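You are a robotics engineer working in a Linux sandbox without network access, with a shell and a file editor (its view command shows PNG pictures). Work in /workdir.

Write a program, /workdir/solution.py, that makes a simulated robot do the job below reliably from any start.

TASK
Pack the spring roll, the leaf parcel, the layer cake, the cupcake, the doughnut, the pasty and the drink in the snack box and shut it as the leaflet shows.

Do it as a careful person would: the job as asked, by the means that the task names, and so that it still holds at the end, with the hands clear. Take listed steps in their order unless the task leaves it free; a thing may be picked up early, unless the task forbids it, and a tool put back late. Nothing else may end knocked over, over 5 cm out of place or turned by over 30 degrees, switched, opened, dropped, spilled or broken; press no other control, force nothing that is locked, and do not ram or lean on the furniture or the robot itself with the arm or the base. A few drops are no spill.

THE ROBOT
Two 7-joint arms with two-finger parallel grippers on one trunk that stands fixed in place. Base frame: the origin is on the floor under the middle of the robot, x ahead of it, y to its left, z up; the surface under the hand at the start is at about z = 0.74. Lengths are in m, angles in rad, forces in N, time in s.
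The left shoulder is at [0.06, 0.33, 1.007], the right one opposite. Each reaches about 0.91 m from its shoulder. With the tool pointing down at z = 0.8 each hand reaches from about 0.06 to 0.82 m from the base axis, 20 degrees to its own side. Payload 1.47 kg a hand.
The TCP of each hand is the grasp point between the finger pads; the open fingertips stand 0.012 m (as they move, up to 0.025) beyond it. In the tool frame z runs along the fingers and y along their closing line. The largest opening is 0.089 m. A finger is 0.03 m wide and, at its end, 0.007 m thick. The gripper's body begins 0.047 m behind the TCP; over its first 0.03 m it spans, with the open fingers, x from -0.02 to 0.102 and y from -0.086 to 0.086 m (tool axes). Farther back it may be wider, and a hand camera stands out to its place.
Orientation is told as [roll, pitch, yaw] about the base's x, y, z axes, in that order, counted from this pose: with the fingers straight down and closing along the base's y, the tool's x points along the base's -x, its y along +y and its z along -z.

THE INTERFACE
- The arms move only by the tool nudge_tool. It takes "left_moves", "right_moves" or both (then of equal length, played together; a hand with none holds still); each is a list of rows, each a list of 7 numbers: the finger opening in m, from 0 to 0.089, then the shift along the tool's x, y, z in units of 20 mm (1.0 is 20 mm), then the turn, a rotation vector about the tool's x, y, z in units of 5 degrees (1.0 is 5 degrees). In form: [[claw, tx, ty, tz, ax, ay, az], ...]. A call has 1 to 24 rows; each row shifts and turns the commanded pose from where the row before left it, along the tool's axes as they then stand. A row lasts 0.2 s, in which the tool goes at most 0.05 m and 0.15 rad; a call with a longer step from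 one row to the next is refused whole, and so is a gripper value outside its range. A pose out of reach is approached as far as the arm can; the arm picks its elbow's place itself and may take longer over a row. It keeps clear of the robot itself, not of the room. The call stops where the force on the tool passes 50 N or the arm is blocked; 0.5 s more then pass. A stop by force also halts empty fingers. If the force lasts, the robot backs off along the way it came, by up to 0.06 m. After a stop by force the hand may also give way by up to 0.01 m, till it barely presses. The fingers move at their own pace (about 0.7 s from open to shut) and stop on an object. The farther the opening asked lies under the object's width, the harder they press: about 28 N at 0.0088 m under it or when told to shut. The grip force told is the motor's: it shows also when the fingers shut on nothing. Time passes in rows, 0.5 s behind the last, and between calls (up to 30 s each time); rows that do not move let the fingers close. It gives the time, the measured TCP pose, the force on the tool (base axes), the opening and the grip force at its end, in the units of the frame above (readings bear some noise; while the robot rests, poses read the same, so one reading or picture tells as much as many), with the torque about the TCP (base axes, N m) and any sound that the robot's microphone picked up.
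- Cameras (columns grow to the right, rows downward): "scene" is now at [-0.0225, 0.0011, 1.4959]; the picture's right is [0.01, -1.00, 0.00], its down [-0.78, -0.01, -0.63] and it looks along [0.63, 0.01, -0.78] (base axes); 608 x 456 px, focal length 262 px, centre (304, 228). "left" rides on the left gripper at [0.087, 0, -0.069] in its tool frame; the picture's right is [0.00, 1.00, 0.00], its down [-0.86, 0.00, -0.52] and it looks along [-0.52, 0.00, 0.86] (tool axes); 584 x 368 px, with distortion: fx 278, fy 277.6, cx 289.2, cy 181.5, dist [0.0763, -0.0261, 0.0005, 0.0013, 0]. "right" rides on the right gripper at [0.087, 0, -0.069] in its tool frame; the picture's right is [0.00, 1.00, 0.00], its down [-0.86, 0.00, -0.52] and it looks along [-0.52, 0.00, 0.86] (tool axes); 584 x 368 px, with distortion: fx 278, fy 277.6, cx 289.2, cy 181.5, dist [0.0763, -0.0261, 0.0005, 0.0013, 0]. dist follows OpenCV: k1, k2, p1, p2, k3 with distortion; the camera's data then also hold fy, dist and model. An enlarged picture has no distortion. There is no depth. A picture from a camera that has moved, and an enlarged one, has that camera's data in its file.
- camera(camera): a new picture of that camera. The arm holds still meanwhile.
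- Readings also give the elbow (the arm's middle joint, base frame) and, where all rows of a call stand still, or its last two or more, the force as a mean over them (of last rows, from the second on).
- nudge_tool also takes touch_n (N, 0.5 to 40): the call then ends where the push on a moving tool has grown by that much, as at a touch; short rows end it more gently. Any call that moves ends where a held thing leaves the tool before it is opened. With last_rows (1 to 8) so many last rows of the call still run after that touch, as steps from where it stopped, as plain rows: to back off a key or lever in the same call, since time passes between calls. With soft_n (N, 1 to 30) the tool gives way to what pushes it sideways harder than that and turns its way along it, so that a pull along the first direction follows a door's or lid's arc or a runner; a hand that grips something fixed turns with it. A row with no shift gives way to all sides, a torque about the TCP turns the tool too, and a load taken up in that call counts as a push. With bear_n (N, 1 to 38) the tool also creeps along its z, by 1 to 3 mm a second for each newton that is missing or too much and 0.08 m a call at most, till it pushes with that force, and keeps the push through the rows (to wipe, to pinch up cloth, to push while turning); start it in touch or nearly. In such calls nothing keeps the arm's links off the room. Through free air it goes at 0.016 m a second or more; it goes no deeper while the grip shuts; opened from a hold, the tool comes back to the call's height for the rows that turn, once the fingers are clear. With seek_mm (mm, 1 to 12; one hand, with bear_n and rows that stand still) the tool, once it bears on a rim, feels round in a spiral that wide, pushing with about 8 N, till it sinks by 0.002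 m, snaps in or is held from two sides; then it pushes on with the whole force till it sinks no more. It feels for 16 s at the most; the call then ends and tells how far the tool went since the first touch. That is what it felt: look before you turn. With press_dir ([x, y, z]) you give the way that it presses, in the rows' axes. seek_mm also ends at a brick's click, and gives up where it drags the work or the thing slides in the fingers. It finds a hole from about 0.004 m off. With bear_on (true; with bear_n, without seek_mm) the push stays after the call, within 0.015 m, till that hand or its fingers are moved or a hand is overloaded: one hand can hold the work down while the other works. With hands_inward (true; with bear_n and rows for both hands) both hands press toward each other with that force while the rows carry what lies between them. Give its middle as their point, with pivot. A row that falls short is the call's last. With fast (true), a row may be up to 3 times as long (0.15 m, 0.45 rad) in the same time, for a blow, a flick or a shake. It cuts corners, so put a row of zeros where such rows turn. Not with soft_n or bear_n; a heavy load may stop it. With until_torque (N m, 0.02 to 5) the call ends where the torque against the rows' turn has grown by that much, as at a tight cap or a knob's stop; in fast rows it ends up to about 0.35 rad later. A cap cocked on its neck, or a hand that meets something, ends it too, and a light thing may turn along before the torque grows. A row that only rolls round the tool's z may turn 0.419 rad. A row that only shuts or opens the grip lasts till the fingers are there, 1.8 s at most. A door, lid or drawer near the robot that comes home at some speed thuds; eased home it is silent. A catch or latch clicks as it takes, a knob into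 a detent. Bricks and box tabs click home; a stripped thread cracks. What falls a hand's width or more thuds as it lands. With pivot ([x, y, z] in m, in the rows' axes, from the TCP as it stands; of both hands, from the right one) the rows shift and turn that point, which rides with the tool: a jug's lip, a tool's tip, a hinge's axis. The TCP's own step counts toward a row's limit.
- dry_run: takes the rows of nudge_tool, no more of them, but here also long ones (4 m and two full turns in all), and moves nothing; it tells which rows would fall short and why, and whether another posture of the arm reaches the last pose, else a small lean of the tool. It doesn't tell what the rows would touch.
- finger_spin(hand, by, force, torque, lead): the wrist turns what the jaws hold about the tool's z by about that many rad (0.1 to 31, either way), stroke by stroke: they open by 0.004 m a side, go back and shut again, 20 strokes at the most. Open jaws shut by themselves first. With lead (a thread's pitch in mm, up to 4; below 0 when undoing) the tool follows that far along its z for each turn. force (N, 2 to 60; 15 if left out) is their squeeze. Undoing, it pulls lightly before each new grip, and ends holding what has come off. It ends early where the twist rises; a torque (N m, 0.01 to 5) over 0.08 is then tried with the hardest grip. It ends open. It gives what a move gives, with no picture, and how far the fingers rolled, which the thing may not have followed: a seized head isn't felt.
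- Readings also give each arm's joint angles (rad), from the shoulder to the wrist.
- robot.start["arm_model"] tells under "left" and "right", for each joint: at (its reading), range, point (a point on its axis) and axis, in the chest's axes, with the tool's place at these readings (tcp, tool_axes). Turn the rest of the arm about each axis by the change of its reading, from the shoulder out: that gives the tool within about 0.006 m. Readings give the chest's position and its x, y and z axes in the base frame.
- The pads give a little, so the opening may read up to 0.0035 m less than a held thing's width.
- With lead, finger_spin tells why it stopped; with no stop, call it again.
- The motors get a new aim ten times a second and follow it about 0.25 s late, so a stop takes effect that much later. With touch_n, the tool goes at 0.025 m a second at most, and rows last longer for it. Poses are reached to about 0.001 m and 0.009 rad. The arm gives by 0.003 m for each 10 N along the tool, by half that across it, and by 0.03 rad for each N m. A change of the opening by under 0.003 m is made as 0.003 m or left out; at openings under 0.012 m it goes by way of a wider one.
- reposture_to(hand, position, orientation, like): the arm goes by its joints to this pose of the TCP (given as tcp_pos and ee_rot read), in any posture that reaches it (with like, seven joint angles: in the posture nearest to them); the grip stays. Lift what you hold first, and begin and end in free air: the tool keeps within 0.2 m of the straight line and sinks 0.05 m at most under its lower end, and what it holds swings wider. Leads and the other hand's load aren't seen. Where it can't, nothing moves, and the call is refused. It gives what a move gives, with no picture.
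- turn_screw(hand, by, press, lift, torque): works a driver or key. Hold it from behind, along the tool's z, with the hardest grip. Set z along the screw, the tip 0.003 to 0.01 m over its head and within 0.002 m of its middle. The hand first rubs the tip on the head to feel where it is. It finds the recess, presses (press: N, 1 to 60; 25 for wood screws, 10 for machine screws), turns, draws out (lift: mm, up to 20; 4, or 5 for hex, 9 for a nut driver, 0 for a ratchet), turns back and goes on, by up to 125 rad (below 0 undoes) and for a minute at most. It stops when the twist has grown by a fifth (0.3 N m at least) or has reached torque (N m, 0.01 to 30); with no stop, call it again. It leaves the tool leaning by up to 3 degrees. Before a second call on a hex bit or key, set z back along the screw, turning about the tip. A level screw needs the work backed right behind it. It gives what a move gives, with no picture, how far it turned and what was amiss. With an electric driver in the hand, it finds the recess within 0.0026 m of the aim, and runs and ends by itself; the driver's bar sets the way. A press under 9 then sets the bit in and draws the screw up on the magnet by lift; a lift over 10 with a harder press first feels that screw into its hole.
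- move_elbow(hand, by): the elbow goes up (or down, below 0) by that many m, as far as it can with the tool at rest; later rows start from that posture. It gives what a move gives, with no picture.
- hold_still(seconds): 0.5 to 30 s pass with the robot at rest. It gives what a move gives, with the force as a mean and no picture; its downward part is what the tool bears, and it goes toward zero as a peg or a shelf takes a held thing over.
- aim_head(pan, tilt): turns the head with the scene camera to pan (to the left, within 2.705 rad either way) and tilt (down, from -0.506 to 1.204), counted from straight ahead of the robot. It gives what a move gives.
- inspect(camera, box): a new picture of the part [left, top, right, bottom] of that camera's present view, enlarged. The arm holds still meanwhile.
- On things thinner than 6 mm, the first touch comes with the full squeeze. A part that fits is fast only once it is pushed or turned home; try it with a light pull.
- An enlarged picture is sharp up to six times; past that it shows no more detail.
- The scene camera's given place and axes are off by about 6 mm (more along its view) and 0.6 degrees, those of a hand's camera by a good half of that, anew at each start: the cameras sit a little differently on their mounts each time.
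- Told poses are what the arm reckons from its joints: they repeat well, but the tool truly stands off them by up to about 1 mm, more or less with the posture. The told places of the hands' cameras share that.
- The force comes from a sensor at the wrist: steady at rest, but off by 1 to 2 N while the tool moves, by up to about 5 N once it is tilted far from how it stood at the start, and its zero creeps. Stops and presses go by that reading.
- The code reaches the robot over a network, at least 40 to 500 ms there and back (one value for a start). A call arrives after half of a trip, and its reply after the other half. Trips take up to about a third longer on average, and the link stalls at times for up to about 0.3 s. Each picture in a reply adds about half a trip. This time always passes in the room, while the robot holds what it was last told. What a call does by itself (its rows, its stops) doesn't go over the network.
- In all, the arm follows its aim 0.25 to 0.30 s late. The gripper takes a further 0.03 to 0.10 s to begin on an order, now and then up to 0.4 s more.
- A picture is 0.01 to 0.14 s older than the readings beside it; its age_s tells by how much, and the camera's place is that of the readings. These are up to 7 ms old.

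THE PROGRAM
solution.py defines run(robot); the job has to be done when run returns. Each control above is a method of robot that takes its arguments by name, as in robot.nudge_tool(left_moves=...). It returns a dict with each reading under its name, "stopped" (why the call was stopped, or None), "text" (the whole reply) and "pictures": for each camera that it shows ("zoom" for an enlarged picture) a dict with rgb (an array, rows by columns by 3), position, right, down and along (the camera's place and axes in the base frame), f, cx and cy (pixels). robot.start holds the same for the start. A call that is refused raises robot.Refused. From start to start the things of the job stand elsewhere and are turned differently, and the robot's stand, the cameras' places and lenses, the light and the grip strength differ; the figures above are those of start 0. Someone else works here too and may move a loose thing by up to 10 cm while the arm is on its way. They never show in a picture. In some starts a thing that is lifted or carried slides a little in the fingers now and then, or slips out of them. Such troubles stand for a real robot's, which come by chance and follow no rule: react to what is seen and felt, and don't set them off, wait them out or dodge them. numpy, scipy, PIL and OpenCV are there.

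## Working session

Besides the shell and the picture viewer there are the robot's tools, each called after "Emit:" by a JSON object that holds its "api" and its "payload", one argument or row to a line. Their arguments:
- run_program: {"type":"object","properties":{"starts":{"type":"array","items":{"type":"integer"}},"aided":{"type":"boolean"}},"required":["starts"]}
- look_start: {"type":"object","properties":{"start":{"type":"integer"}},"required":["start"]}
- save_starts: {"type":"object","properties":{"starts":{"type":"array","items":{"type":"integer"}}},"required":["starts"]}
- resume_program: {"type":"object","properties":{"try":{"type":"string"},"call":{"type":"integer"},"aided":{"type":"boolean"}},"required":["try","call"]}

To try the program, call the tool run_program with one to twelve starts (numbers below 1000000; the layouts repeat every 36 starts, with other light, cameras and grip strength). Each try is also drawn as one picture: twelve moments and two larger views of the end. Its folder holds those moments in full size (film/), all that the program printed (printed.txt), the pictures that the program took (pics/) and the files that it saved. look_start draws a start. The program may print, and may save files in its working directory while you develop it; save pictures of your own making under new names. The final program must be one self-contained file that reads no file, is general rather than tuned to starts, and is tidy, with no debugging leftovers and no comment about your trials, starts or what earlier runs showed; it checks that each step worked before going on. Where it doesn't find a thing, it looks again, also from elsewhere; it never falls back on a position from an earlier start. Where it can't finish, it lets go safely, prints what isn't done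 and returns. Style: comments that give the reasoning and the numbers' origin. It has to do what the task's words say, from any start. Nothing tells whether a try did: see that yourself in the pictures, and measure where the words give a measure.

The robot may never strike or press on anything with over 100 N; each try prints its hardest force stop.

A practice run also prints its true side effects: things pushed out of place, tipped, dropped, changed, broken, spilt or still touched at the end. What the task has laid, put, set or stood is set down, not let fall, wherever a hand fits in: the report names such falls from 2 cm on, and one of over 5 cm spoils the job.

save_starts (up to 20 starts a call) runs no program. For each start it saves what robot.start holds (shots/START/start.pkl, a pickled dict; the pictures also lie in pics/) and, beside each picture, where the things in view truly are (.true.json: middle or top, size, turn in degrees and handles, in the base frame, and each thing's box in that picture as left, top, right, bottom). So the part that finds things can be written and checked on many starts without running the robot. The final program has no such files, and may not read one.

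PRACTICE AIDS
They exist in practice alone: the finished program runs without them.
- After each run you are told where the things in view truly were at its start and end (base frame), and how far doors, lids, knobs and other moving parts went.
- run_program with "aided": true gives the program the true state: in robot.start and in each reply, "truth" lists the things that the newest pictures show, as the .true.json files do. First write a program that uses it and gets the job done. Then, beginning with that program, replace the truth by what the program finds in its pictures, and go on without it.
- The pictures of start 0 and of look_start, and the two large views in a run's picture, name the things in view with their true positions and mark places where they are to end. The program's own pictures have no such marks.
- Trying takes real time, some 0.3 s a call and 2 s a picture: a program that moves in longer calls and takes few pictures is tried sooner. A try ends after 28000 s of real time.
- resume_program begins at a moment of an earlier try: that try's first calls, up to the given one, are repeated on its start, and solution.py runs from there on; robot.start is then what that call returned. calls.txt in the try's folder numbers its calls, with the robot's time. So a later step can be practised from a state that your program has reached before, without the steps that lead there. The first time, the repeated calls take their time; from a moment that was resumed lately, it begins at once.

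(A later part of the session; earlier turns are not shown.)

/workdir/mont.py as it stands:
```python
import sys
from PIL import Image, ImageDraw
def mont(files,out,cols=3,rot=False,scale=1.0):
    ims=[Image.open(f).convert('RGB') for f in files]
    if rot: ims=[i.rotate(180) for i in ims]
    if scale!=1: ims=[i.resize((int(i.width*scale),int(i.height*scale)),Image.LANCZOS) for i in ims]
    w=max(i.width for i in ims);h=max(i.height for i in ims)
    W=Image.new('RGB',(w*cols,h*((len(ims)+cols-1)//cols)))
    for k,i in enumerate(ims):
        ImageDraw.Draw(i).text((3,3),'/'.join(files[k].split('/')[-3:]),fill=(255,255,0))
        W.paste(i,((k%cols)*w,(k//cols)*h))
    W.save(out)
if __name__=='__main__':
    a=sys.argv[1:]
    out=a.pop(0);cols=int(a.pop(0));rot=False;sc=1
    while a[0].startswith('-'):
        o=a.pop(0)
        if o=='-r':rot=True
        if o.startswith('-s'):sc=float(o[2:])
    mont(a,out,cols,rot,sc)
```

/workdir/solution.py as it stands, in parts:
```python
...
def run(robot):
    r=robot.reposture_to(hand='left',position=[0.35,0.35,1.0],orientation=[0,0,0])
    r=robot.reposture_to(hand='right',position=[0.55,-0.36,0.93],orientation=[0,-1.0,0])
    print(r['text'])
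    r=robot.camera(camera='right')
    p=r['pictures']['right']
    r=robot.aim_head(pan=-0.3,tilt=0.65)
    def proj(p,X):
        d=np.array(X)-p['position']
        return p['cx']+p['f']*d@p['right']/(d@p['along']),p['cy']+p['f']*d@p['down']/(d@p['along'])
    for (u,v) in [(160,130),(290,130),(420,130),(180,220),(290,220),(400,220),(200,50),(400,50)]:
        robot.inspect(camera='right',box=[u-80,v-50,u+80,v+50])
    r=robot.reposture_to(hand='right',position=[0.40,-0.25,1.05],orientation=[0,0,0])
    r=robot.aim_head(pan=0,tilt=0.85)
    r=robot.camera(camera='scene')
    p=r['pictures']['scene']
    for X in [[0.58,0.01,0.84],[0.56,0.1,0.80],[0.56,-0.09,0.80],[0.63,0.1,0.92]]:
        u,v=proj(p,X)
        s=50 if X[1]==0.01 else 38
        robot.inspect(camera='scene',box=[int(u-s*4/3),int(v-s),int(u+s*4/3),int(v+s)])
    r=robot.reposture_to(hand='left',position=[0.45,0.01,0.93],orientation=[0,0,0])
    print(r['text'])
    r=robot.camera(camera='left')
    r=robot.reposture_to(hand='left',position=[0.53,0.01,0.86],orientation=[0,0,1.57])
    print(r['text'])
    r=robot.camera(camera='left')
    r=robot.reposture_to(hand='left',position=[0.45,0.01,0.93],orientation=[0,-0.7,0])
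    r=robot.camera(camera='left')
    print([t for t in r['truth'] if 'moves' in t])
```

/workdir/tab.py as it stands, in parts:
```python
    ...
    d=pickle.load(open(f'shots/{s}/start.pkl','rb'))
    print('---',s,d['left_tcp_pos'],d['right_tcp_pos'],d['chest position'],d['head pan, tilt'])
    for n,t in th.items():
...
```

View /workdir/pics/a.png

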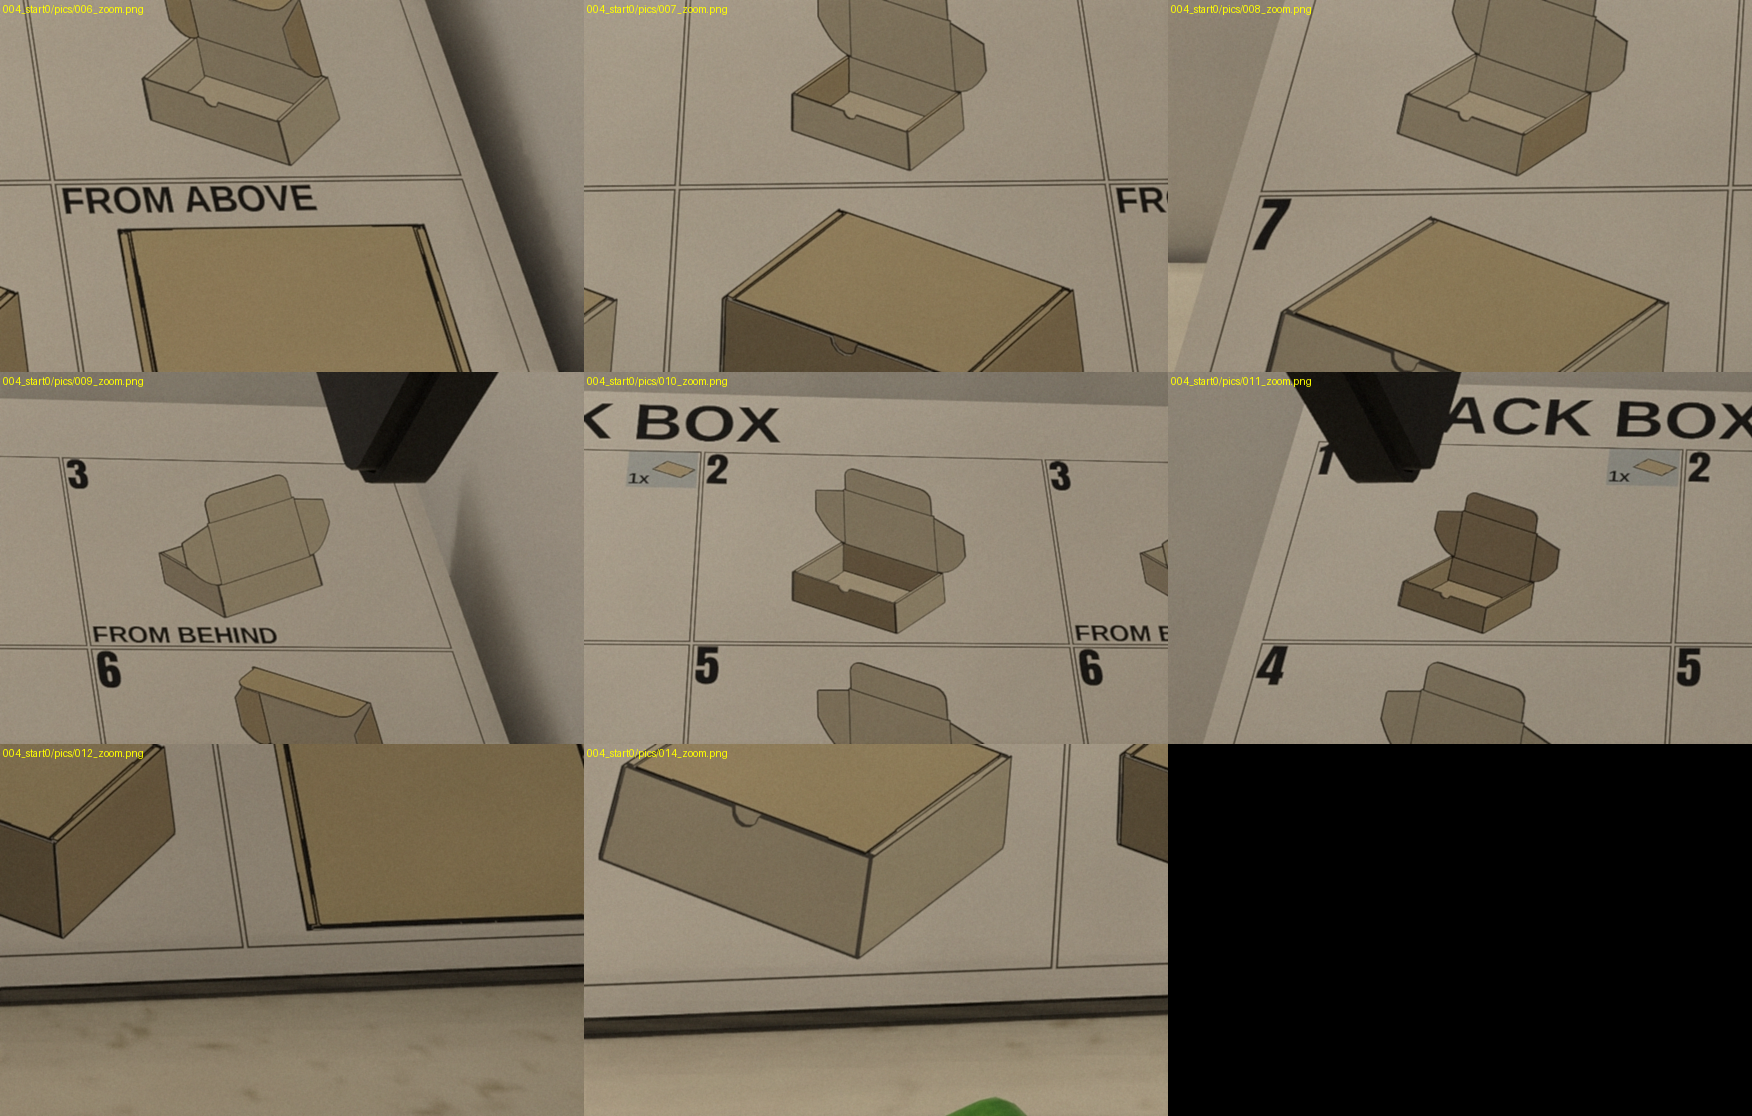

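View /workdir/pics/b.png

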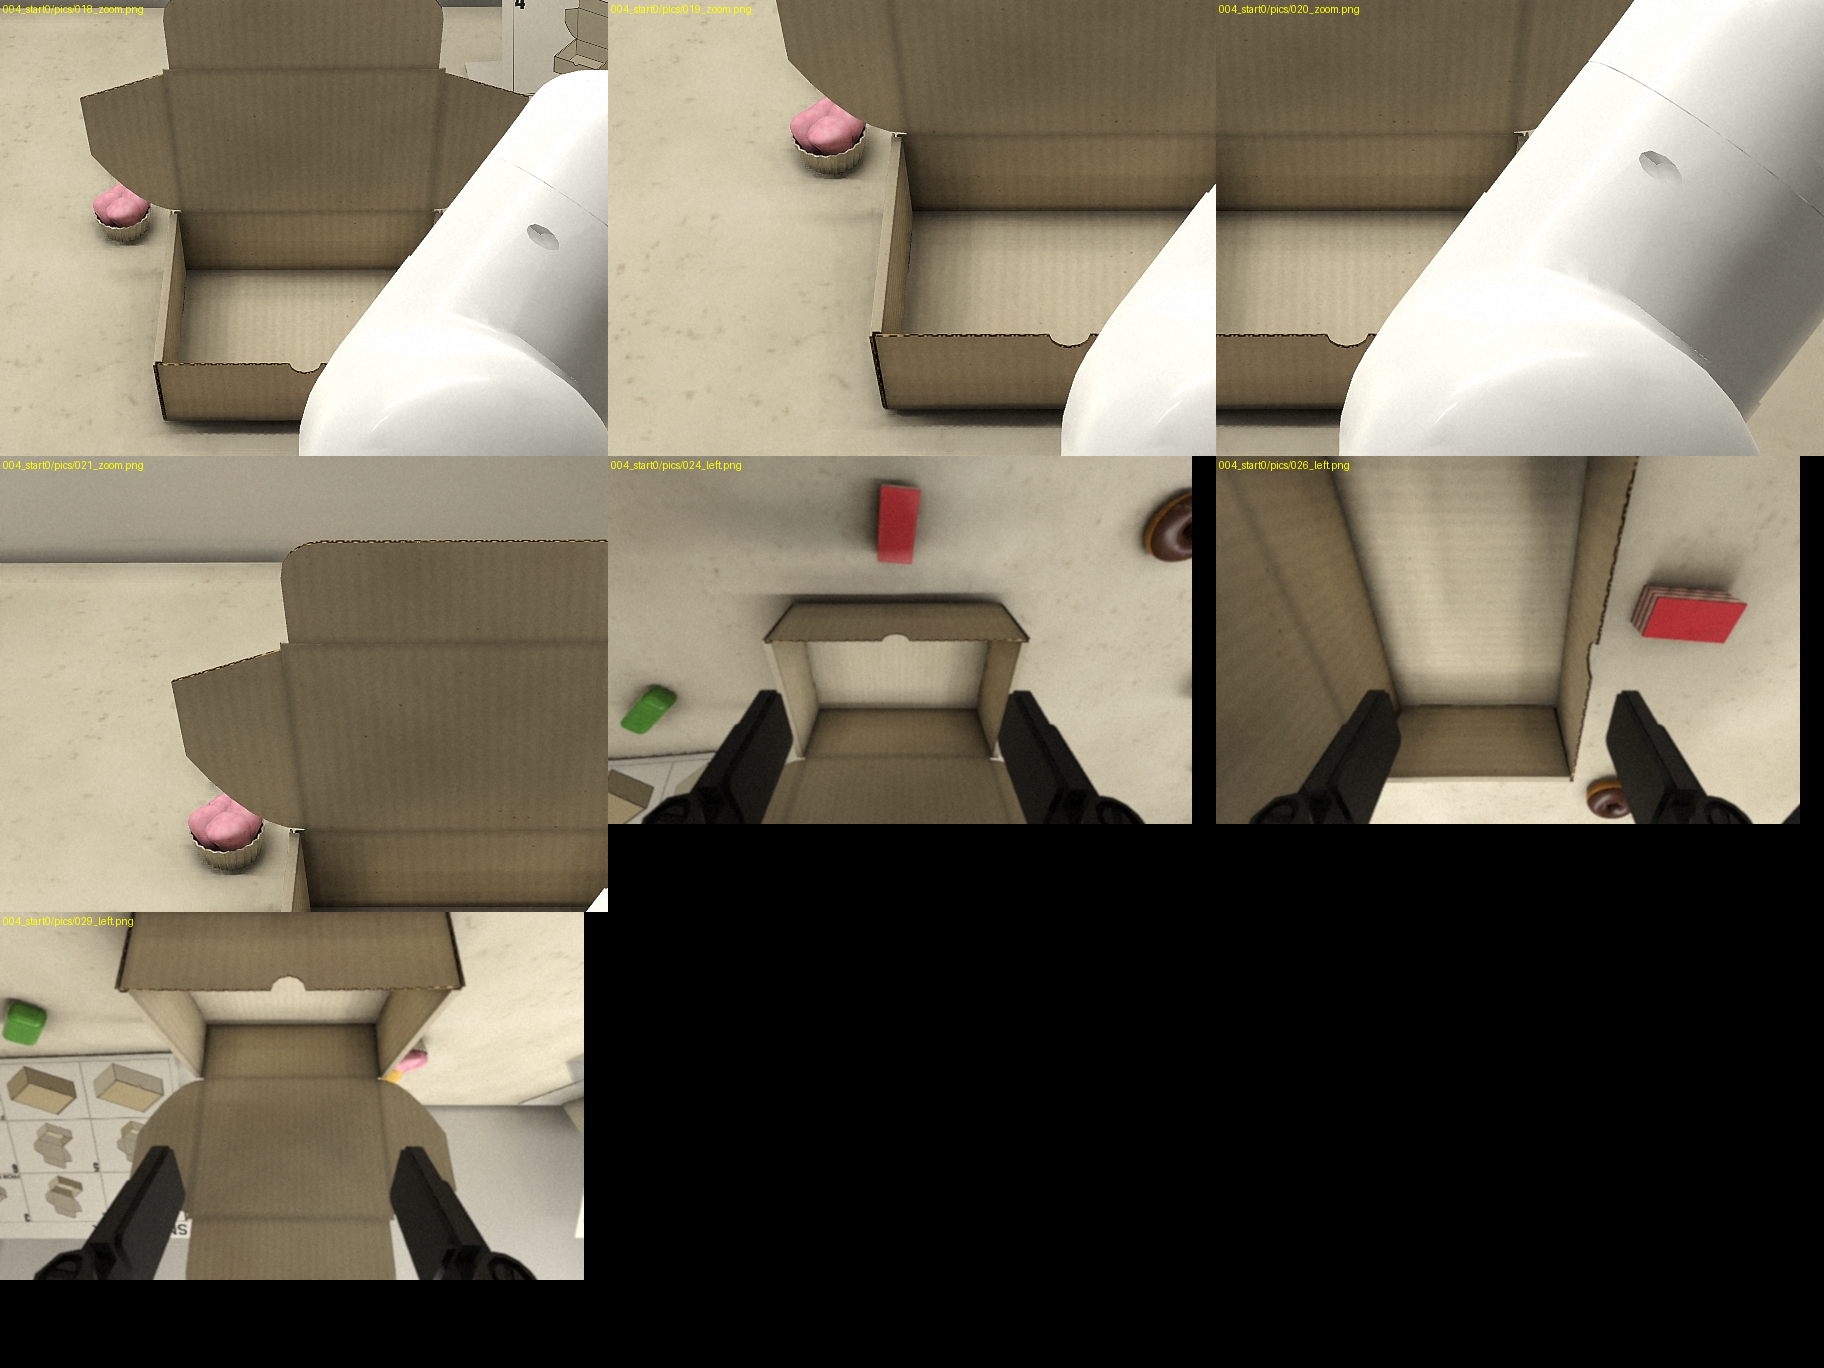

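```bash
mkdir -p /workdir/dev; cd /workdir/dev; cat > lib0.py <<'E'
import numpy as np, cv2, json, pickle
from scipy.spatial.transform import Rotation as Rot
R0=np.diag([-1.,1.,-1.])
D=np.pi/180
def rv(v): return Rot.from_rotvec(np.asarray(v,float)).as_matrix()
def ori(roll=0,pitch=0,yaw=0): return Rot.from_euler('xyz',[roll,pitch,yaw]).as_matrix()@R0
def rpy(R): return Rot.from_matrix(R@R0).as_euler('xyz')
def proj(p,X):
    d=np.array(X)-p['position']
    return p['cx']+p['f']*d@p['right']/(d@p['along']),p['cy']+p['f']*d@p['down']/(d@p['along'])
class Bot:
    def __init__(s,robot):
        s.r=robot; s.last=robot.start; s.cmd={}; s.w={}; s.truth={}
        for h in('left','right'): s.sync(h); s.w[h]=min(0.089,s.last[h+'_width'])
        s.note(robot.start)
    def meas(s,h): return np.array(s.last[h+'_tcp_pos']),ori(*s.last[h+'_ee_rot'])
    def sync(s,h): s.cmd[h]=s.meas(h)
    def note(s,r):
        if 'left_tcp_pos' in r: s.last=r
        for t in r.get('truth') or []: s.truth[t['name']]=t
        for l in r['text'].split('\n'):
            if any(k in l for k in('leant','stopped','sound','heard','short','reach')): print('   !!',l)
        return r
    def rows(s,h,way):
        p,R=s.cmd[h]; out=[]
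        for (q,Q,w) in way:
            t=R.T@(q-p)/0.02; a=Rot.from_matrix(R.T@Q).as_rotvec()/(5*D)
            out.append([float(w)]+[float(x) for x in t]+[float(x) for x in a]); p,R=q,Q
        return out
    def line(s,h,p=None,R=None,w=None,n=None,step=0.04,ang=0.13,frm=None):
        p0,Q0=frm or s.cmd[h]
        p=p0 if p is None else np.array(p,float); R=Q0 if R is None else R; w=s.w[h] if w is None else w
        a=Rot.from_matrix(Q0.T@R).as_rotvec()
        n=n or max(1,int(np.ceil(max(np.linalg.norm(p-p0)/step,np.linalg.norm(a)/ang))))
        return [(p0+(p-p0)*k/n,Q0@rv(a*k/n),w) for k in range(1,n+1)]
    def play(s,ways,**kw):
        n=max(len(v) for v in ways.values())
        ways={h:v+[v[-1]]*(n-len(v)) for h,v in ways.items()}
        for i in range(0,n,24):
            a={h+'_moves':s.rows(h,v[i:i+24]) for h,v in ways.items()}
            r=s.note(s.r.nudge_tool(**a,**kw))
            for h,v in ways.items():
                q,Q,w=v[i:i+24][-1]; s.cmd[h]=(q,Q); s.w[h]=w
                if r['stopped']: s.sync(h)
            if r['stopped']: break
        return r
    def go(s,h,p=None,R=None,w=None,n=None,step=0.04,ang=0.13,**kw):
        return s.play({h:s.line(h,p,R,w,n,step,ang)},**kw)
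    def grip(s,h,w,n=1): return s.go(h,w=w,n=n)
    def repose(s,h,p,R,like=None):
        kw={} if like is None else {'like':[float(x) for x in like]}
        r=s.note(s.r.reposture_to(hand=h,position=[float(x) for x in p],orientation=[float(x) for x in rpy(R)],**kw))
        if r['stopped']: s.sync(h)
        else: s.cmd[h]=(np.array(p,float),R)
        return r
    def cam(s,c): return s.note(s.r.camera(camera=c))['pictures'][c]
    def zoom(s,c,pic,X,half):
        u,v=proj(pic,X); H,W=pic['rgb'].shape[:2]; hw=half*W/H
        u=np.clip(u,hw,W-hw); v=np.clip(v,half,H-half)
        return s.note(s.r.inspect(camera=c,box=[int(u-hw),int(v-half),int(u+hw),int(v+half)]))['pictures']['zoom']
    def st(s,h,tag=''):
        l=s.last; print(tag,h,'t',l['t'],'p',l[h+'_tcp_pos'],'cmd',np.round(s.cmd[h][0],4),'rot',l[h+'_ee_rot'],'F',l[h+'_force'],'w',l[h+'_width'],'g',l[h+'_finger_force'],'q',l[h+'_joint angles'])
E
cat > e1.py <<'E'
def run(robot):
    b=Bot(robot)
    b.go('right',[0.40,-0.28,1.05],ori()); b.st('right')
    b.note(robot.aim_head(pan=0.0,tilt=0.6))
    # left gripper shown broadside to the head camera
    b.go('left',[0.40,0.12,1.12],ori(yaw=-1.57)); b.st('left')
    b.go('left',[0.42,-0.06,1.16],ori(yaw=-1.57)); b.st('left')
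    R=ori(yaw=-1.57,pitch=-1.57)
    b.go('right',[0.40,-0.33,1.05],ori()); b.st('right')
    b.go('left',[0.42,-0.03,1.16],R); b.st('left')
    pic=b.cam('scene')
    out=[]
    for k,roll in enumerate([0,-1.57+0.65,0.65]):
        b.go('left',R=R@rv([0,0,roll])); b.st('left')
        for w in ([0.089,0.06,0.035,0.0] if k else [0.089]):
            b.grip('left',w,4); b.st('left')
            z=b.zoom('scene',pic,b.cmd['left'][0]-0.06*b.cmd['left'][1][:,2],60)
            out.append((z,b.meas('left'),b.last['left_width']))
    pickle.dump(out,open('grip.pkl','wb'))
    b.go('left',[0.35,0.15,1.0],ori()); b.st('left')
    b.go('left',[0.30,0.15,0.79],ori()); b.st('left')
    for w in [0.089,0.06,0.045,0.03,0.0]:
        b.go('left',[0.30,0.15,0.775],w=w,n=4)
        r=b.go('left',[0.30,0.15,0.745],step=0.002,touch_n=2); b.st('left','touch')
    print(r['text'])
E
cat lib0.py e1.py > ../solution.py
```

```text
(no output)
```

Emit:
{"api": "run_program", "payload": {
  "starts": [0]
}}

```text
start 0: the program ran to its end; ended at 78 s after 40 calls; force stops 0; side effects: none; picture: runs/005_start0/film.png
truly, at the start (base frame, m): snack box inside top [0.559, 0.01, 0.742], turned -90.0 degrees; leaf parcel middle [0.616, -0.289, 0.752], turned 133.0 degrees; layer cake middle [0.405, 0.012, 0.752], turned -6.0 degrees; cupcake middle [0.68, 0.166, 0.759], turned 106.0 degrees; doughnut middle [0.412, 0.246, 0.751], turned 123.0 degrees; pasty middle [0.771, 0.176, 0.75], turned -172.0 degrees; drink middle [0.583, 0.369, 0.76], turned -113.0 degrees; snack box middle [0.555, 0.01, 0.741], turned -90.0 degrees; snack box left lid wing middle [0.629, 0.135, 0.886], turned to 0.0 degrees (shut 90.0, open 0.0); snack box left wall top middle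 [0.555, 0.114, 0.811], turned to 90.0 degrees (shut 90.0, open 0.0); snack box left front ear middle [0.515, 0.114, 0.774], turned to 89.6 degrees (shut 90.0, open 0.0); snack box tuck flap middle [0.629, 0.01, 0.988], turned to 0.0 degrees (shut 90.0, open 0.0); snack box left outer wall middle [0.555, 0.116, 0.776], turned to 89.6 degrees (shut 90.0, open 0.0); snack box left inner wall middle [0.555, 0.111, 0.776], turned to 90.0 degrees (shut 90.0, open 0.0); snack box right wall top middle [0.555, -0.094, 0.811], turned to 90.0 degrees (shut 90.0, open 0.0); snack box right lid wing middle [0.629, -0.115, 0.886], turned to 0.0 degrees (shut 90.0, open 0.0)
truly, at the end (base frame, m): snack box inside top [0.559, 0.01, 0.742], turned -90.0 degrees; leaf parcel middle [0.616, -0.289, 0.752], turned 133.0 degrees; layer cake middle [0.405, 0.012, 0.752], turned -6.0 degrees; cupcake middle [0.68, 0.166, 0.759], turned 106.0 degrees; doughnut middle [0.412, 0.246, 0.751], turned 123.0 degrees; pasty middle [0.771, 0.176, 0.75], turned -172.0 degrees; drink middle [0.583, 0.369, 0.76], turned -113.0 degrees; snack box middle [0.555, 0.01, 0.741], turned -90.0 degrees; snack box right lid wing middle [0.629, -0.115, 0.886], turned to 0.0 degrees (shut 90.0, open 0.0); snack box right wall top middle [0.555, -0.094, 0.811], turned to 90.0 degrees (shut 90.0, open 0.0); snack box right outer wall middle [0.555, -0.096, 0.776], turned to 89.6 degrees (shut 90.0, open 0.0); snack box right inner wall middle [0.555, -0.091, 0.776], turned to 90.0 degrees (shut 90.0, open 0.0); snack box right back ear middle [0.595, -0.094, 0.774], turned to 89.6 degrees (shut 90.0, open 0.0); snack box tuck flap middle [0.629, 0.01, 0.988], turned to 0.0 degrees (shut 90.0, open 0.0);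 snack box lid middle [0.629, 0.01, 0.883], turned to 0.0 degrees (shut 90.0, open 0.0); snack box front wall middle [0.481, 0.01, 0.776], turned to 90.0 degrees (shut 90.0, open 0.0)
truly, parts that move: snack box left lid wing turns from 90 (shut) to 0 (open) degrees: 0 at the start, 0 to 0 on the way, 0 at the end; snack box left wall top turns from 90 (shut) to 0 (open) degrees: 90 at the start, 90 to 90 on the way, 90 at the end; snack box left front ear turns from 90 (shut) to 0 (open) degrees: 89.6 at the start, 89.6 to 89.6 on the way, 89.6 at the end; snack box tuck flap turns from 90 (shut) to 0 (open) degrees: 0 at the start, 0 to 0 on the way, 0 at the end; snack box left outer wall turns from 90 (shut) to 0 (open) degrees: 89.6 at the start, 89.6 to 89.6 on the way, 89.6 at the end; snack box left inner wall turns from 90 (shut) to 0 (open) degrees: 90 at the start, 90 to 90 on the way, 90 at the end; snack box right wall top turns from 90 (shut) to 0 (open) degrees: 90 at the start, 90 to 90 on the way, 90 at the end; snack box right lid wing turns from 90 (shut) to 0 (open) degrees: 0 at the start, 0 to 0 on the way, 0 at the end
 -0.3, 1.1] w 0.06 g 0.1 q [3.06, -1.955, -0.18, 2.018, -1.499, 2.347, -3.06]
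 left t 39.0 p [0.4028, 0.082, 1.1307] cmd [ 0.42 -0.03  1.16] rot [-0.003, -0.625, -1.568] F [-0.5, -0.2, 1.2] w 0.0347 g 0.1 q [3.06, -1.955, -0.18, 2.018, -1.499, 2.347, -3.06]
 left t 41.8 p [0.4028, 0.082, 1.1307] cmd [ 0.42 -0.03  1.16] rot [-0.003, -0.625, -1.568] F [-0.5, -0.4, 0.9] w 0.0 g 22.6 q [3.06, -1.955, -0.18, 2.018, -1.499, 2.347, -3.06]
 left t 47.1 p [0.2503, 0.257, 1.227] cmd [0.35 0.15 1.  ] rot [1.049, 0.367, 0.55] F [-1.5, 2.1, -3.1] w 0.0 g 23.3 q [2.325, -0.469, -1.321, 1.494, -0.11, 2.815, -1.593]
 left t 49.2 p [0.0829, 0.3677, 1.1465] cmd [0.3  0.15 0.79] rot [1.05, 0.363, 0.553] F [-2.0, 2.5, -3.5] w 0.0 g 22.5 q [1.503, -0.965, -0.553, 2.351, 0.154, 2.662, -1.292]
touch left t 55.3 p [0.0557, 0.3967, 1.1254] cmd [0.3   0.15  0.745] rot [1.051, 0.365, 0.553] F [-1.3, 2.1, -3.0] w 0.0888 g 0.1 q [1.59, -1.216, -0.6, 2.505, 0.298, 2.642, -0.974]
touch left t 61.0 p [0.0559, 0.3971, 1.1253] cmd [0.3   0.15  0.745] rot [1.051, 0.365, 0.555] F [-1.6, 2.2, -3.0] w 0.06 g 0.0 q [1.635, -1.25, -0.623, 2.51, 0.326, 2.627, -0.899]
touch left t 66.8 p [0.0556, 0.3972, 1.1254] cmd [0.3   0.15  0.745] rot [1.051, 0.365, 0.555] F [-1.4, 2.2, -3.0] w 0.0448 g 0.1 q [1.63, -1.248, -0.621, 2.51, 0.325, 2.628, -0.906]
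touch left t 72.5 p [0.0551, 0.3977, 1.1247] cmd [0.3   0.15  0.745] rot [1.051, 0.365, 0.555] F [-1.5, 2.1, -3.0] w 0.0301 g 0.0 q [1.625, -1.248, -0.618, 2.512, 0.323, 2.63, -0.911]
touch left t 78.2 p [0.0549, 0.3977, 1.1243] cmd [0.3   0.15  0.745] rot [1.051, 0.363, 0.555] F [-1.1, 2.2, -2.8] w 0.0 g 22.4 q [1.632, -1.253, -0.621, 2.515, 0.326, 2.627, -0.897]
t: 78.2
left_tcp_pos: [0.0549, 0.3977, 1.1243]
left_ee_rot: [1.051, 0.363, 0.555]
left_force: [-1.1, 2.2, -2.8]
left_ft_torque: [0.11, 0.18, 0.08]
left_width: 0.0
left_finger_force: 22.4
left_joint angles: [1.632, -1.253, -0.621, 2.515, 0.326, 2.627, -0.897]
left_elbow: [0.107, 0.593, 1.1391]
right_tcp_pos: [0.3998, -0.3299, 1.0498]
right_ee_rot: [0.0, 0.0, 0.0]
right_force: [-0.1, -0.1, 0.0]
right_ft_torque: [0.03, -0.02, -0.01]
right_width: 0.0888
right_finger_force: 0.0
right_joint angles: [0.574, -0.539, -0.445, 2.248, -0.227, 1.393, -2.915]
right_elbow: [-0.0201, -0.4089, 1.2831]
left joints allow a turn about the tool's z of: [3.316, -0.524]
chest position: [-0.0001, 0.0002, 1.0069]
chest axes: [[1.0, 0.0001, -0.0001], [-0.0001, 1.0, 0.0], [0.0001, 0.0, 1.0]]
head pan, tilt: [0.002, 0.6]
```

```bash
cd /workdir; head -24 runs/005_start0/printed.txt | cut -c1-330; ls runs/005_start0
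```

```text
 right t 1.9 p [0.4, -0.2805, 1.0506] cmd [ 0.4  -0.28  1.05] rot [0.002, 0.0, -0.002] F [0.1, 0.3, 0.0] w 0.0888 g 0.0 q [0.618, -0.504, -0.374, 2.239, -0.178, 1.381, -2.82]
 left t 7.7 p [0.3996, 0.1206, 1.1206] cmd [0.4  0.12 1.12] rot [0.002, 0.0, -1.569] F [-0.1, 0.0, 0.0] w 0.0888 g 0.2 q [2.883, -1.501, -0.571, 1.703, -1.25, 2.538, -3.06]
   !! left hand out of reach, approached as far as the arm can: row 2 (row 2: joint 1, 7 at its end (1 is at the shoulder); short by 0.022 m and 0.0 rad)
 left t 9.8 p [0.4046, 0.0695, 1.1311] cmd [ 0.42 -0.06  1.16] rot [0.002, 0.0, -1.569] F [0.1, 0.0, 0.0] w 0.0888 g 0.0 q [3.061, -1.464, -0.567, 1.567, -1.382, 2.567, -3.063]
 right t 11.3 p [0.3996, -0.3302, 1.0495] cmd [ 0.4  -0.33  1.05] rot [0.002, 0.002, 0.0] F [0.0, -0.3, 0.1] w 0.0888 g 0.1 q [0.574, -0.539, -0.447, 2.248, -0.225, 1.393, -2.916]
   !! left hand out of reach, approached as far as the arm can: row 6 (row 6: joint 1, 7 at its end (1 is at the shoulder); short by 0.002 m and 0.105 rad)
 left t 13.4 p [0.4034, 0.0822, 1.1306] cmd [ 0.42 -0.03  1.16] rot [-0.005, -0.628, -1.558] F [-0.4, -0.3, 1.4] w 0.0888 g 0.1 q [3.06, -1.958, -0.18, 2.021, -1.504, 2.346, -3.056]
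 left t 15.0 p [0.4036, 0.0823, 1.1306] cmd [ 0.42 -0.03  1.16] rot [-0.007, -0.625, -1.559] F [-0.3, -0.6, 1.3] w 0.0888 g 0.0 q [3.058, -1.957, -0.182, 2.019, -1.503, 2.346, -3.056]
 left t 16.7 p [0.4036, 0.0823, 1.1306] cmd [ 0.42 -0.03  1.16] rot [-0.007, -0.625, -1.559] F [-0.3, -0.6, 1.3] w 0.0888 g 0.2 q [3.058, -1.957, -0.18, 2.019, -1.503, 2.346, -3.056]
 left t 19.7 p [0.4035, 0.0822, 1.1302] cmd [ 0.42 -0.03  1.16] rot [-0.519, -0.358, -0.552] F [-0.5, -0.5, 1.5] w 0.0888 g 0.1 q [2.555, -1.752, -0.609, 2.042, -1.201, 1.88, -2.239]
 left t 21.3 p [0.4036, 0.0825, 1.1305] cmd [ 0.42 -0.03  1.16] rot [-0.52, -0.361, -0.553] F [-0.5, -0.4, 1.2] w 0.0888 g 0.0 q [2.557, -1.756, -0.606, 2.042, -1.201, 1.88, -2.241]
 left t 23.7 p [0.4037, 0.0825, 1.1306] cmd [ 0.42 -0.03  1.16] rot [-0.52, -0.359, -0.548] F [-0.6, -0.6, 1.2] w 0.06 g 0.0 q [2.555, -1.754, -0.607, 2.044, -1.203, 1.878, -2.238]
 left t 26.4 p [0.4037, 0.0825, 1.1306] cmd [ 0.42 -0.03  1.16] rot [-0.52, -0.359, -0.548] F [-0.5, -0.7, 1.1] w 0.0347 g 0.0 q [2.555, -1.754, -0.607, 2.044, -1.203, 1.878, -2.238]
 left t 28.7 p [0.4037, 0.0825, 1.1306] cmd [ 0.42 -0.03  1.16] rot [-0.52, -0.359, -0.548] F [-0.4, -0.4, 1.2] w 0.0 g 22.9 q [2.555, -1.754, -0.607, 2.044, -1.203, 1.878, -2.238]
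   !! left hand out of reach, approached as far as the arm can: row 9 (row 9: joint 1, 7 at its end (1 is at the shoulder); short by 0.0 m and 0.122 rad)
 left t 31.9 p [0.403, 0.0823, 1.1307] cmd [ 0.42 -0.03  1.16] rot [-0.005, -0.632, -1.566] F [-0.4, -0.5, 1.2] w 0.0 g 22.8 q [3.06, -1.962, -0.176, 2.023, -1.501, 2.344, -3.06]
 left t 34.2 p [0.4028, 0.082, 1.1307] cmd [ 0.42 -0.03  1.16] rot [-0.003, -0.625, -1.568] F [-0.4, -0.4, 1.3] w 0.0888 g 0.1 q [3.06, -1.955, -0.18, 2.018, -1.499, 2.347, -3.06]
 left t 36.6 p [0.4028, 0.082, 1.1307] cmd [ 0.42 -0.03  1.16] rot [-0.003, -0.625, -1.568] F [-0.3, -0.3, 1.1] w 0.06 g 0.1 q [3.06, -1.955, -0.18, 2.018, -1.499, 2.347, -3.06]
 left t 39.0 p [0.4028, 0.082, 1.1307] cmd [ 0.42 -0.03  1.16] rot [-0.003, -0.625, -1.568] F [-0.5, -0.2, 1.2] w 0.0347 g 0.1 q [3.06, -1.955, -0.18, 2.018, -1.499, 2.347, -3.06]
 left t 41.8 p [0.4028, 0.082, 1.1307] cmd [ 0.42 -0.03  1.16] rot [-0.003, -0.625, -1.568] F [-0.5, -0.4, 0.9] w 0.0 g 22.6 q [3.06, -1.955, -0.18, 2.018, -1.499, 2.347, -3.06]
 left t 47.1 p [0.2503, 0.257, 1.227] cmd [0.35 0.15 1.  ] rot [1.049, 0.367, 0.55] F [-1.5, 2.1, -3.1] w 0.0 g 23.3 q [2.325, -0.469, -1.321, 1.494, -0.11, 2.815, -1.593]
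 left t 49.2 p [0.0829, 0.3677, 1.1465] cmd [0.3  0.15 0.79] rot [1.05, 0.363, 0.553] F [-2.0, 2.5, -3.5] w 0.0 g 22.5 q [1.503, -0.965, -0.553, 2.351, 0.154, 2.662, -1.292]
touch left t 55.3 p [0.0557, 0.3967, 1.1254] cmd [0.3   0.15  0.745] rot [1.051, 0.365, 0.553] F [-1.3, 2.1, -3.0] w 0.0888 g 0.1 q [1.59, -1.216, -0.6, 2.505, 0.298, 2.642, -0.974]
touch left t 61.0 p [0.0559, 0.3971, 1.1253] cmd [0.3   0.15  0.745] rot [1.051, 0.365, 0.555] F [-1.6, 2.2, -3.0] w 0.06 g 0.0 q [1.635, -1.25, -0.623, 2.51, 0.326, 2.627, -0.899]
calls.txt
film
film.png
grip.pkl
pics
printed.txt
solution.py
```

```bash
cd /workdir/dev; cat > kin0.py <<'E'
import numpy as np, pickle
from lib0 import *
class Kin:
    def __init__(s,m,chest):
        s.at=np.array(m['at']); s.pt=np.array(m['point'])+chest; s.ax=np.array(m['axis']); s.ax/=np.linalg.norm(s.ax,axis=1)[:,None]
        s.tcp=np.array(m['tcp'])+chest; s.R=np.array(m['tool_axes']).T; s.lo,s.hi=np.array(m['range']).T
    def fk(s,q):
        R=np.eye(3); t=np.zeros(3); P=[];A=[]
        for i in range(7):
            P.append(R@s.pt[i]+t); A.append(R@s.ax[i])
            Ri=rv(s.ax[i]*(q[i]-s.at[i])); t=t+R@(s.pt[i]-Ri@s.pt[i]); R=R@Ri
        return R@s.tcp+t,R@s.R,np.array(P),np.array(A)
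    def step(s,q,p,R,W=np.ones(7),it=20):
        q=q.copy()
        for _ in range(it):
            x,Q,P,A=s.fk(q); e=np.r_[p-x,Rot.from_matrix(R@Q.T).as_rotvec()]
            if np.abs(e).max()<1e-5: break
            J=np.r_[np.cross(A,x-P).T,A.T]
            q+=W*(J.T@np.linalg.solve((J*W)@J.T+1e-6*np.eye(6),e))
        return q
if __name__=='__main__':
    d=pickle.load(open('../shots/0/start.pkl','rb')); np.set_printoptions(precision=3,suppress=True)
    K={h:Kin(d['arm_model'][h],np.array(d['chest position'])) for h in('left','right')}
    for h in K: print(h,K[h].fk(np.zeros(7))[2:],K[h].fk(np.zeros(7))[:2])
    def test(h,q0,q1):
        k=K[h]; p0,Q0=k.fk(q0)[:2]; p1,Q1=k.fk(q1)[:2]; a=Rot.from_matrix(Q0.T@Q1).as_rotvec(); q=np.array(q0)
        for t in np.linspace(0,1,30): q=k.step(q,p0+(p1-p0)*t,Q0@rv(a*t))
        print(p1,rpy(Q1),'\n pinv',q,'\n real',np.array(q1))
    test('right',[0.792,-0.246,-0.12,2.044,-0.03,1.342,-2.459],[0.618,-0.504,-0.374,2.239,-0.178,1.381,-2.82])
    test('right',[0.618,-0.504,-0.374,2.239,-0.178,1.381,-2.82],[0.574,-0.539,-0.447,2.248,-0.225,1.393,-2.916])
    test('left',[2.325,-0.469,-1.321,1.494,-0.11,2.815,-1.593],[1.503,-0.965,-0.553,2.351,0.154,2.662,-1.292])
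    test('left',[3.058,-1.957,-0.18,2.019,-1.503,2.346,-3.056],[2.555,-1.752,-0.609,2.042,-1.201,1.88,-2.239])
E
python3 kin0.py; cd ..; z=($(ls runs/005_start0/pics/*zoom.png)); python3 mont.py pics/a.png 3 -s0.7 ${z[@]}
```

```text
left (array([[ 0.06 ,  0.33 ,  1.007],
       [ 0.06 ,  0.33 ,  1.007],
       [ 0.06 ,  0.33 ,  1.3  ],
       [ 0.112,  0.33 ,  1.3  ],
       [ 0.035,  0.33 ,  1.642],
       [ 0.035,  0.33 ,  1.642],
       [-0.041,  0.33 ,  1.739]]), array([[ 0.,  0., -1.],
       [ 0.,  1.,  0.],
       [ 0.,  0., -1.],
       [ 0.,  1.,  0.],
       [ 0.,  0., -1.],
       [ 0.,  1.,  0.],
       [ 0.,  0., -1.]])) (array([-0.041,  0.33 ,  1.889]), array([[-1.,  0., -0.],
       [-0., -1., -0.],
       [-0., -0.,  1.]]))
right (array([[ 0.06 , -0.33 ,  1.007],
       [ 0.06 , -0.33 ,  1.007],
       [ 0.06 , -0.33 ,  1.3  ],
       [ 0.112, -0.33 ,  1.3  ],
       [ 0.035, -0.33 ,  1.642],
       [ 0.035, -0.33 ,  1.642],
       [-0.041, -0.33 ,  1.739]]), array([[ 0.,  0.,  1.],
       [ 0.,  1.,  0.],
       [-0., -0.,  1.],
       [ 0.,  1.,  0.],
       [ 0., -0.,  1.],
       [ 0.,  1.,  0.],
       [-0., -0.,  1.]])) (array([-0.041, -0.33 ,  1.889]), array([[-1., -0., -0.],
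       [ 0., -1., -0.],
       [-0., -0.,  1.]]))
[ 0.399 -0.28   1.05 ] [ 0.002  0.002 -0.001] 
 pinv [ 0.624 -0.505 -0.378  2.239 -0.18   1.381 -2.818] 
 real [ 0.618 -0.504 -0.374  2.239 -0.178  1.381 -2.82 ]
[ 0.399 -0.33   1.049] [ 0.002  0.001 -0.001] 
 pinv [ 0.575 -0.539 -0.448  2.248 -0.225  1.393 -2.916] 
 real [ 0.574 -0.539 -0.447  2.248 -0.225  1.393 -2.916]
[0.083 0.368 1.147] [1.051 0.362 0.552] 
 pinv [ 1.517 -0.972 -0.561  2.352  0.162  2.66  -1.272] 
 real [ 1.503 -0.965 -0.553  2.351  0.154  2.662 -1.292]
[0.404 0.083 1.13 ] [-0.517 -0.358 -0.551] 
 pinv [ 3.036 -1.95  -0.202  2.017 -1.49   2.331 -2.143] 
 real [ 2.555 -1.752 -0.609  2.042 -1.201  1.88  -2.239]
```

View /workdir/pics/a.png

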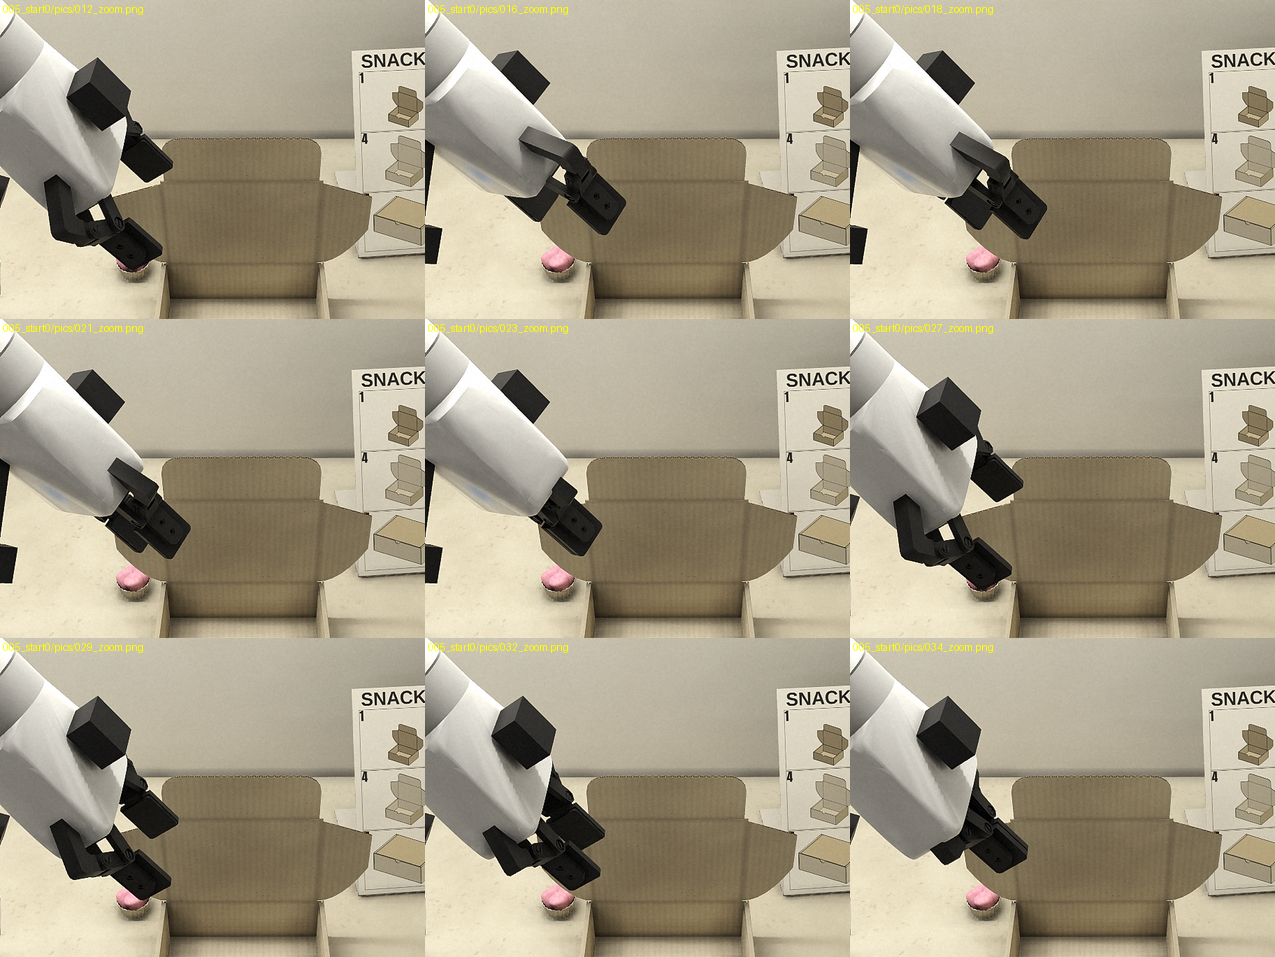

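```bash
cd /workdir/dev; python3 - <<'E'
s=open('lib0.py').read()
k=open('kin0.py').read()
kin=k[k.index('class Kin'):k.index("if __name__")]
kin+='''    def posture(s,p,R,side,wrap=None):
        p=np.array(p,float); d=p-s.pt[0]; az=np.arctan2(d[1],d[0])
        q=np.array([az*s.ax[0][2],0.2,0,1.9,0,1.1,0.])
        x,Q=s.fk(q)[:2]
        z=np.cross(Q[:,2],R[:,2]); n=np.linalg.norm(z); a=z/max(n,1e-9)*np.arctan2(n,Q[:,2]@R[:,2])
        for t in np.linspace(0,1,12): q=s.step(q,x+(p-x)*t,rv(a*t)@Q)
        x,Q,P,A=s.fk(q); q[6]+=Rot.from_matrix(R@Q.T).as_rotvec()@A[6]; q[6]=(q[6]+np.pi)%(2*np.pi)-np.pi
        return q
'''
s=s.replace('class Bot:',kin+'class Bot:')
s=s.replace("        s.note(robot.start)\n","        s.note(robot.start)\n        s.K={h:Kin(robot.start['arm_model'][h],np.array(robot.start['chest position'])) for h in('left','right')} if 'arm_model' in robot.start else pickle.loads(KP)\n")
s=s.replace("if r['stopped']: s.sync(h)\n            if r['stopped']: break","if r['stopped'] or 'out of reach' in r['text']: s.sync(h)\n            if r['stopped'] or 'out of reach' in r['text']: break")
s=s.replace("    def cam(s,c)","    def jump(s,h,p,R): return s.repose(h,p,R,np.clip(s.K[h].posture(p,R,h),-3,3))\n    def cam(s,c)")
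import pickle
d=pickle.load(open('../shots/0/start.pkl','rb'))
s=s.replace("if 'arm_model' in robot.start else pickle.loads(KP)","if 'arm_model' in robot.start else {h:Kin(AM[h],np.array([0,0,1.007])) for h in AM}")
s+='AM='+repr(d['arm_model'])+'\n'
open('lib1.py','w').write(s)
E
cat > e2.py <<'E'
def run(robot):
    b=Bot(robot)
    b.go('right',[0.42,-0.28,1.05],ori())
    b.note(robot.aim_head(pan=0.2,tilt=0.75))
    R=ori(pitch=0.6)
    b.jump('left',[0.40,0.10,1.05],R); b.st('left')
    pic=b.cam('scene')
    out=[]
    for w in [0.089,0.06,0.038,0.0]:
        b.grip('left',w,2)
        z=b.zoom('scene',pic,b.cmd['left'][0]-0.05*b.cmd['left'][1][:,2],55)
        out.append((z,b.meas('left'),b.last['left_width']))
    b.go('left',R=R@rv([0,0,-1.57])); b.st('left')
    z=b.zoom('scene',pic,b.cmd['left'][0]-0.05*b.cmd['left'][1][:,2],55)
    out.append((z,b.meas('left'),b.last['left_width']))
    z=b.zoom('scene',pic,b.cmd['left'][0]-0.2*b.cmd['left'][1][:,2],140)
    out.append((z,b.meas('left'),b.last['left_width']))
    pickle.dump(out,open('grip.pkl','wb'))
    b.jump('left',[0.32,0.13,0.9],ori(yaw=0.3)); b.st('left')
    for w in [0.089,0.06,0.03,0.0]:
        b.go('left',[0.32,0.13,0.772],w=w,n=5)
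        r=b.go('left',[0.32,0.13,0.745],step=0.002,touch_n=2); b.st('left','touch')
    print(r['text'])
    b.go('left',[0.32,0.13,0.9],w=0.089)
    def test(h,name,ws,dz=0):
        t=b.truth[name]; c=np.array(t['centre']); yaw=t['yaw']*D if t['size'][0]!=t['size'][1] else 0.3
        yaw=(yaw+0.2)%np.pi-0.2 if h=='left' else -((-yaw+0.2)%np.pi-0.2)
        b.jump(h,[c[0],c[1],0.9],ori(yaw=yaw)); W=t['size'][1]
        b.go(h,[c[0],c[1],0.767+dz],w=W+0.015)
        for w in ws:
            b.grip(h,W+0.006,1)
            r=b.grip(h,W+w,1); a=(r[h+'_width'],r[h+'_finger_force'])
            r=b.grip(h,W+w,3); print(name,'ask %.4f'%(W+w),a,r[h+'_width'],r[h+'_finger_force'],r[h+'_force'])
        b.go(h,[c[0],c[1],0.8+dz]); r=b.note(robot.hold_still(seconds=1)); print('lifted',r[h+'_force'],r[h+'_width'],r[h+'_finger_force'])
        b.cam(h); print(b.truth[name])
        b.go(h,[c[0],c[1],0.767+dz]); b.grip(h,W+0.015,2); b.go(h,[c[0],c[1],0.95])
    test('left','doughnut',[0.001,-0.001,-0.002,-0.003,-0.004])
    test('left','drink',[0.001,-0.001,-0.002,-0.003,-0.004,-0.006],0.012)
    test('right','layer cake',[0.001,-0.001,-0.002,-0.003,-0.004])
    test('right','leaf parcel',[0.001,-0.001,-0.002,-0.003,-0.004])
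E
cat lib1.py e2.py > ../solution.py
```

```text
(no output)
```

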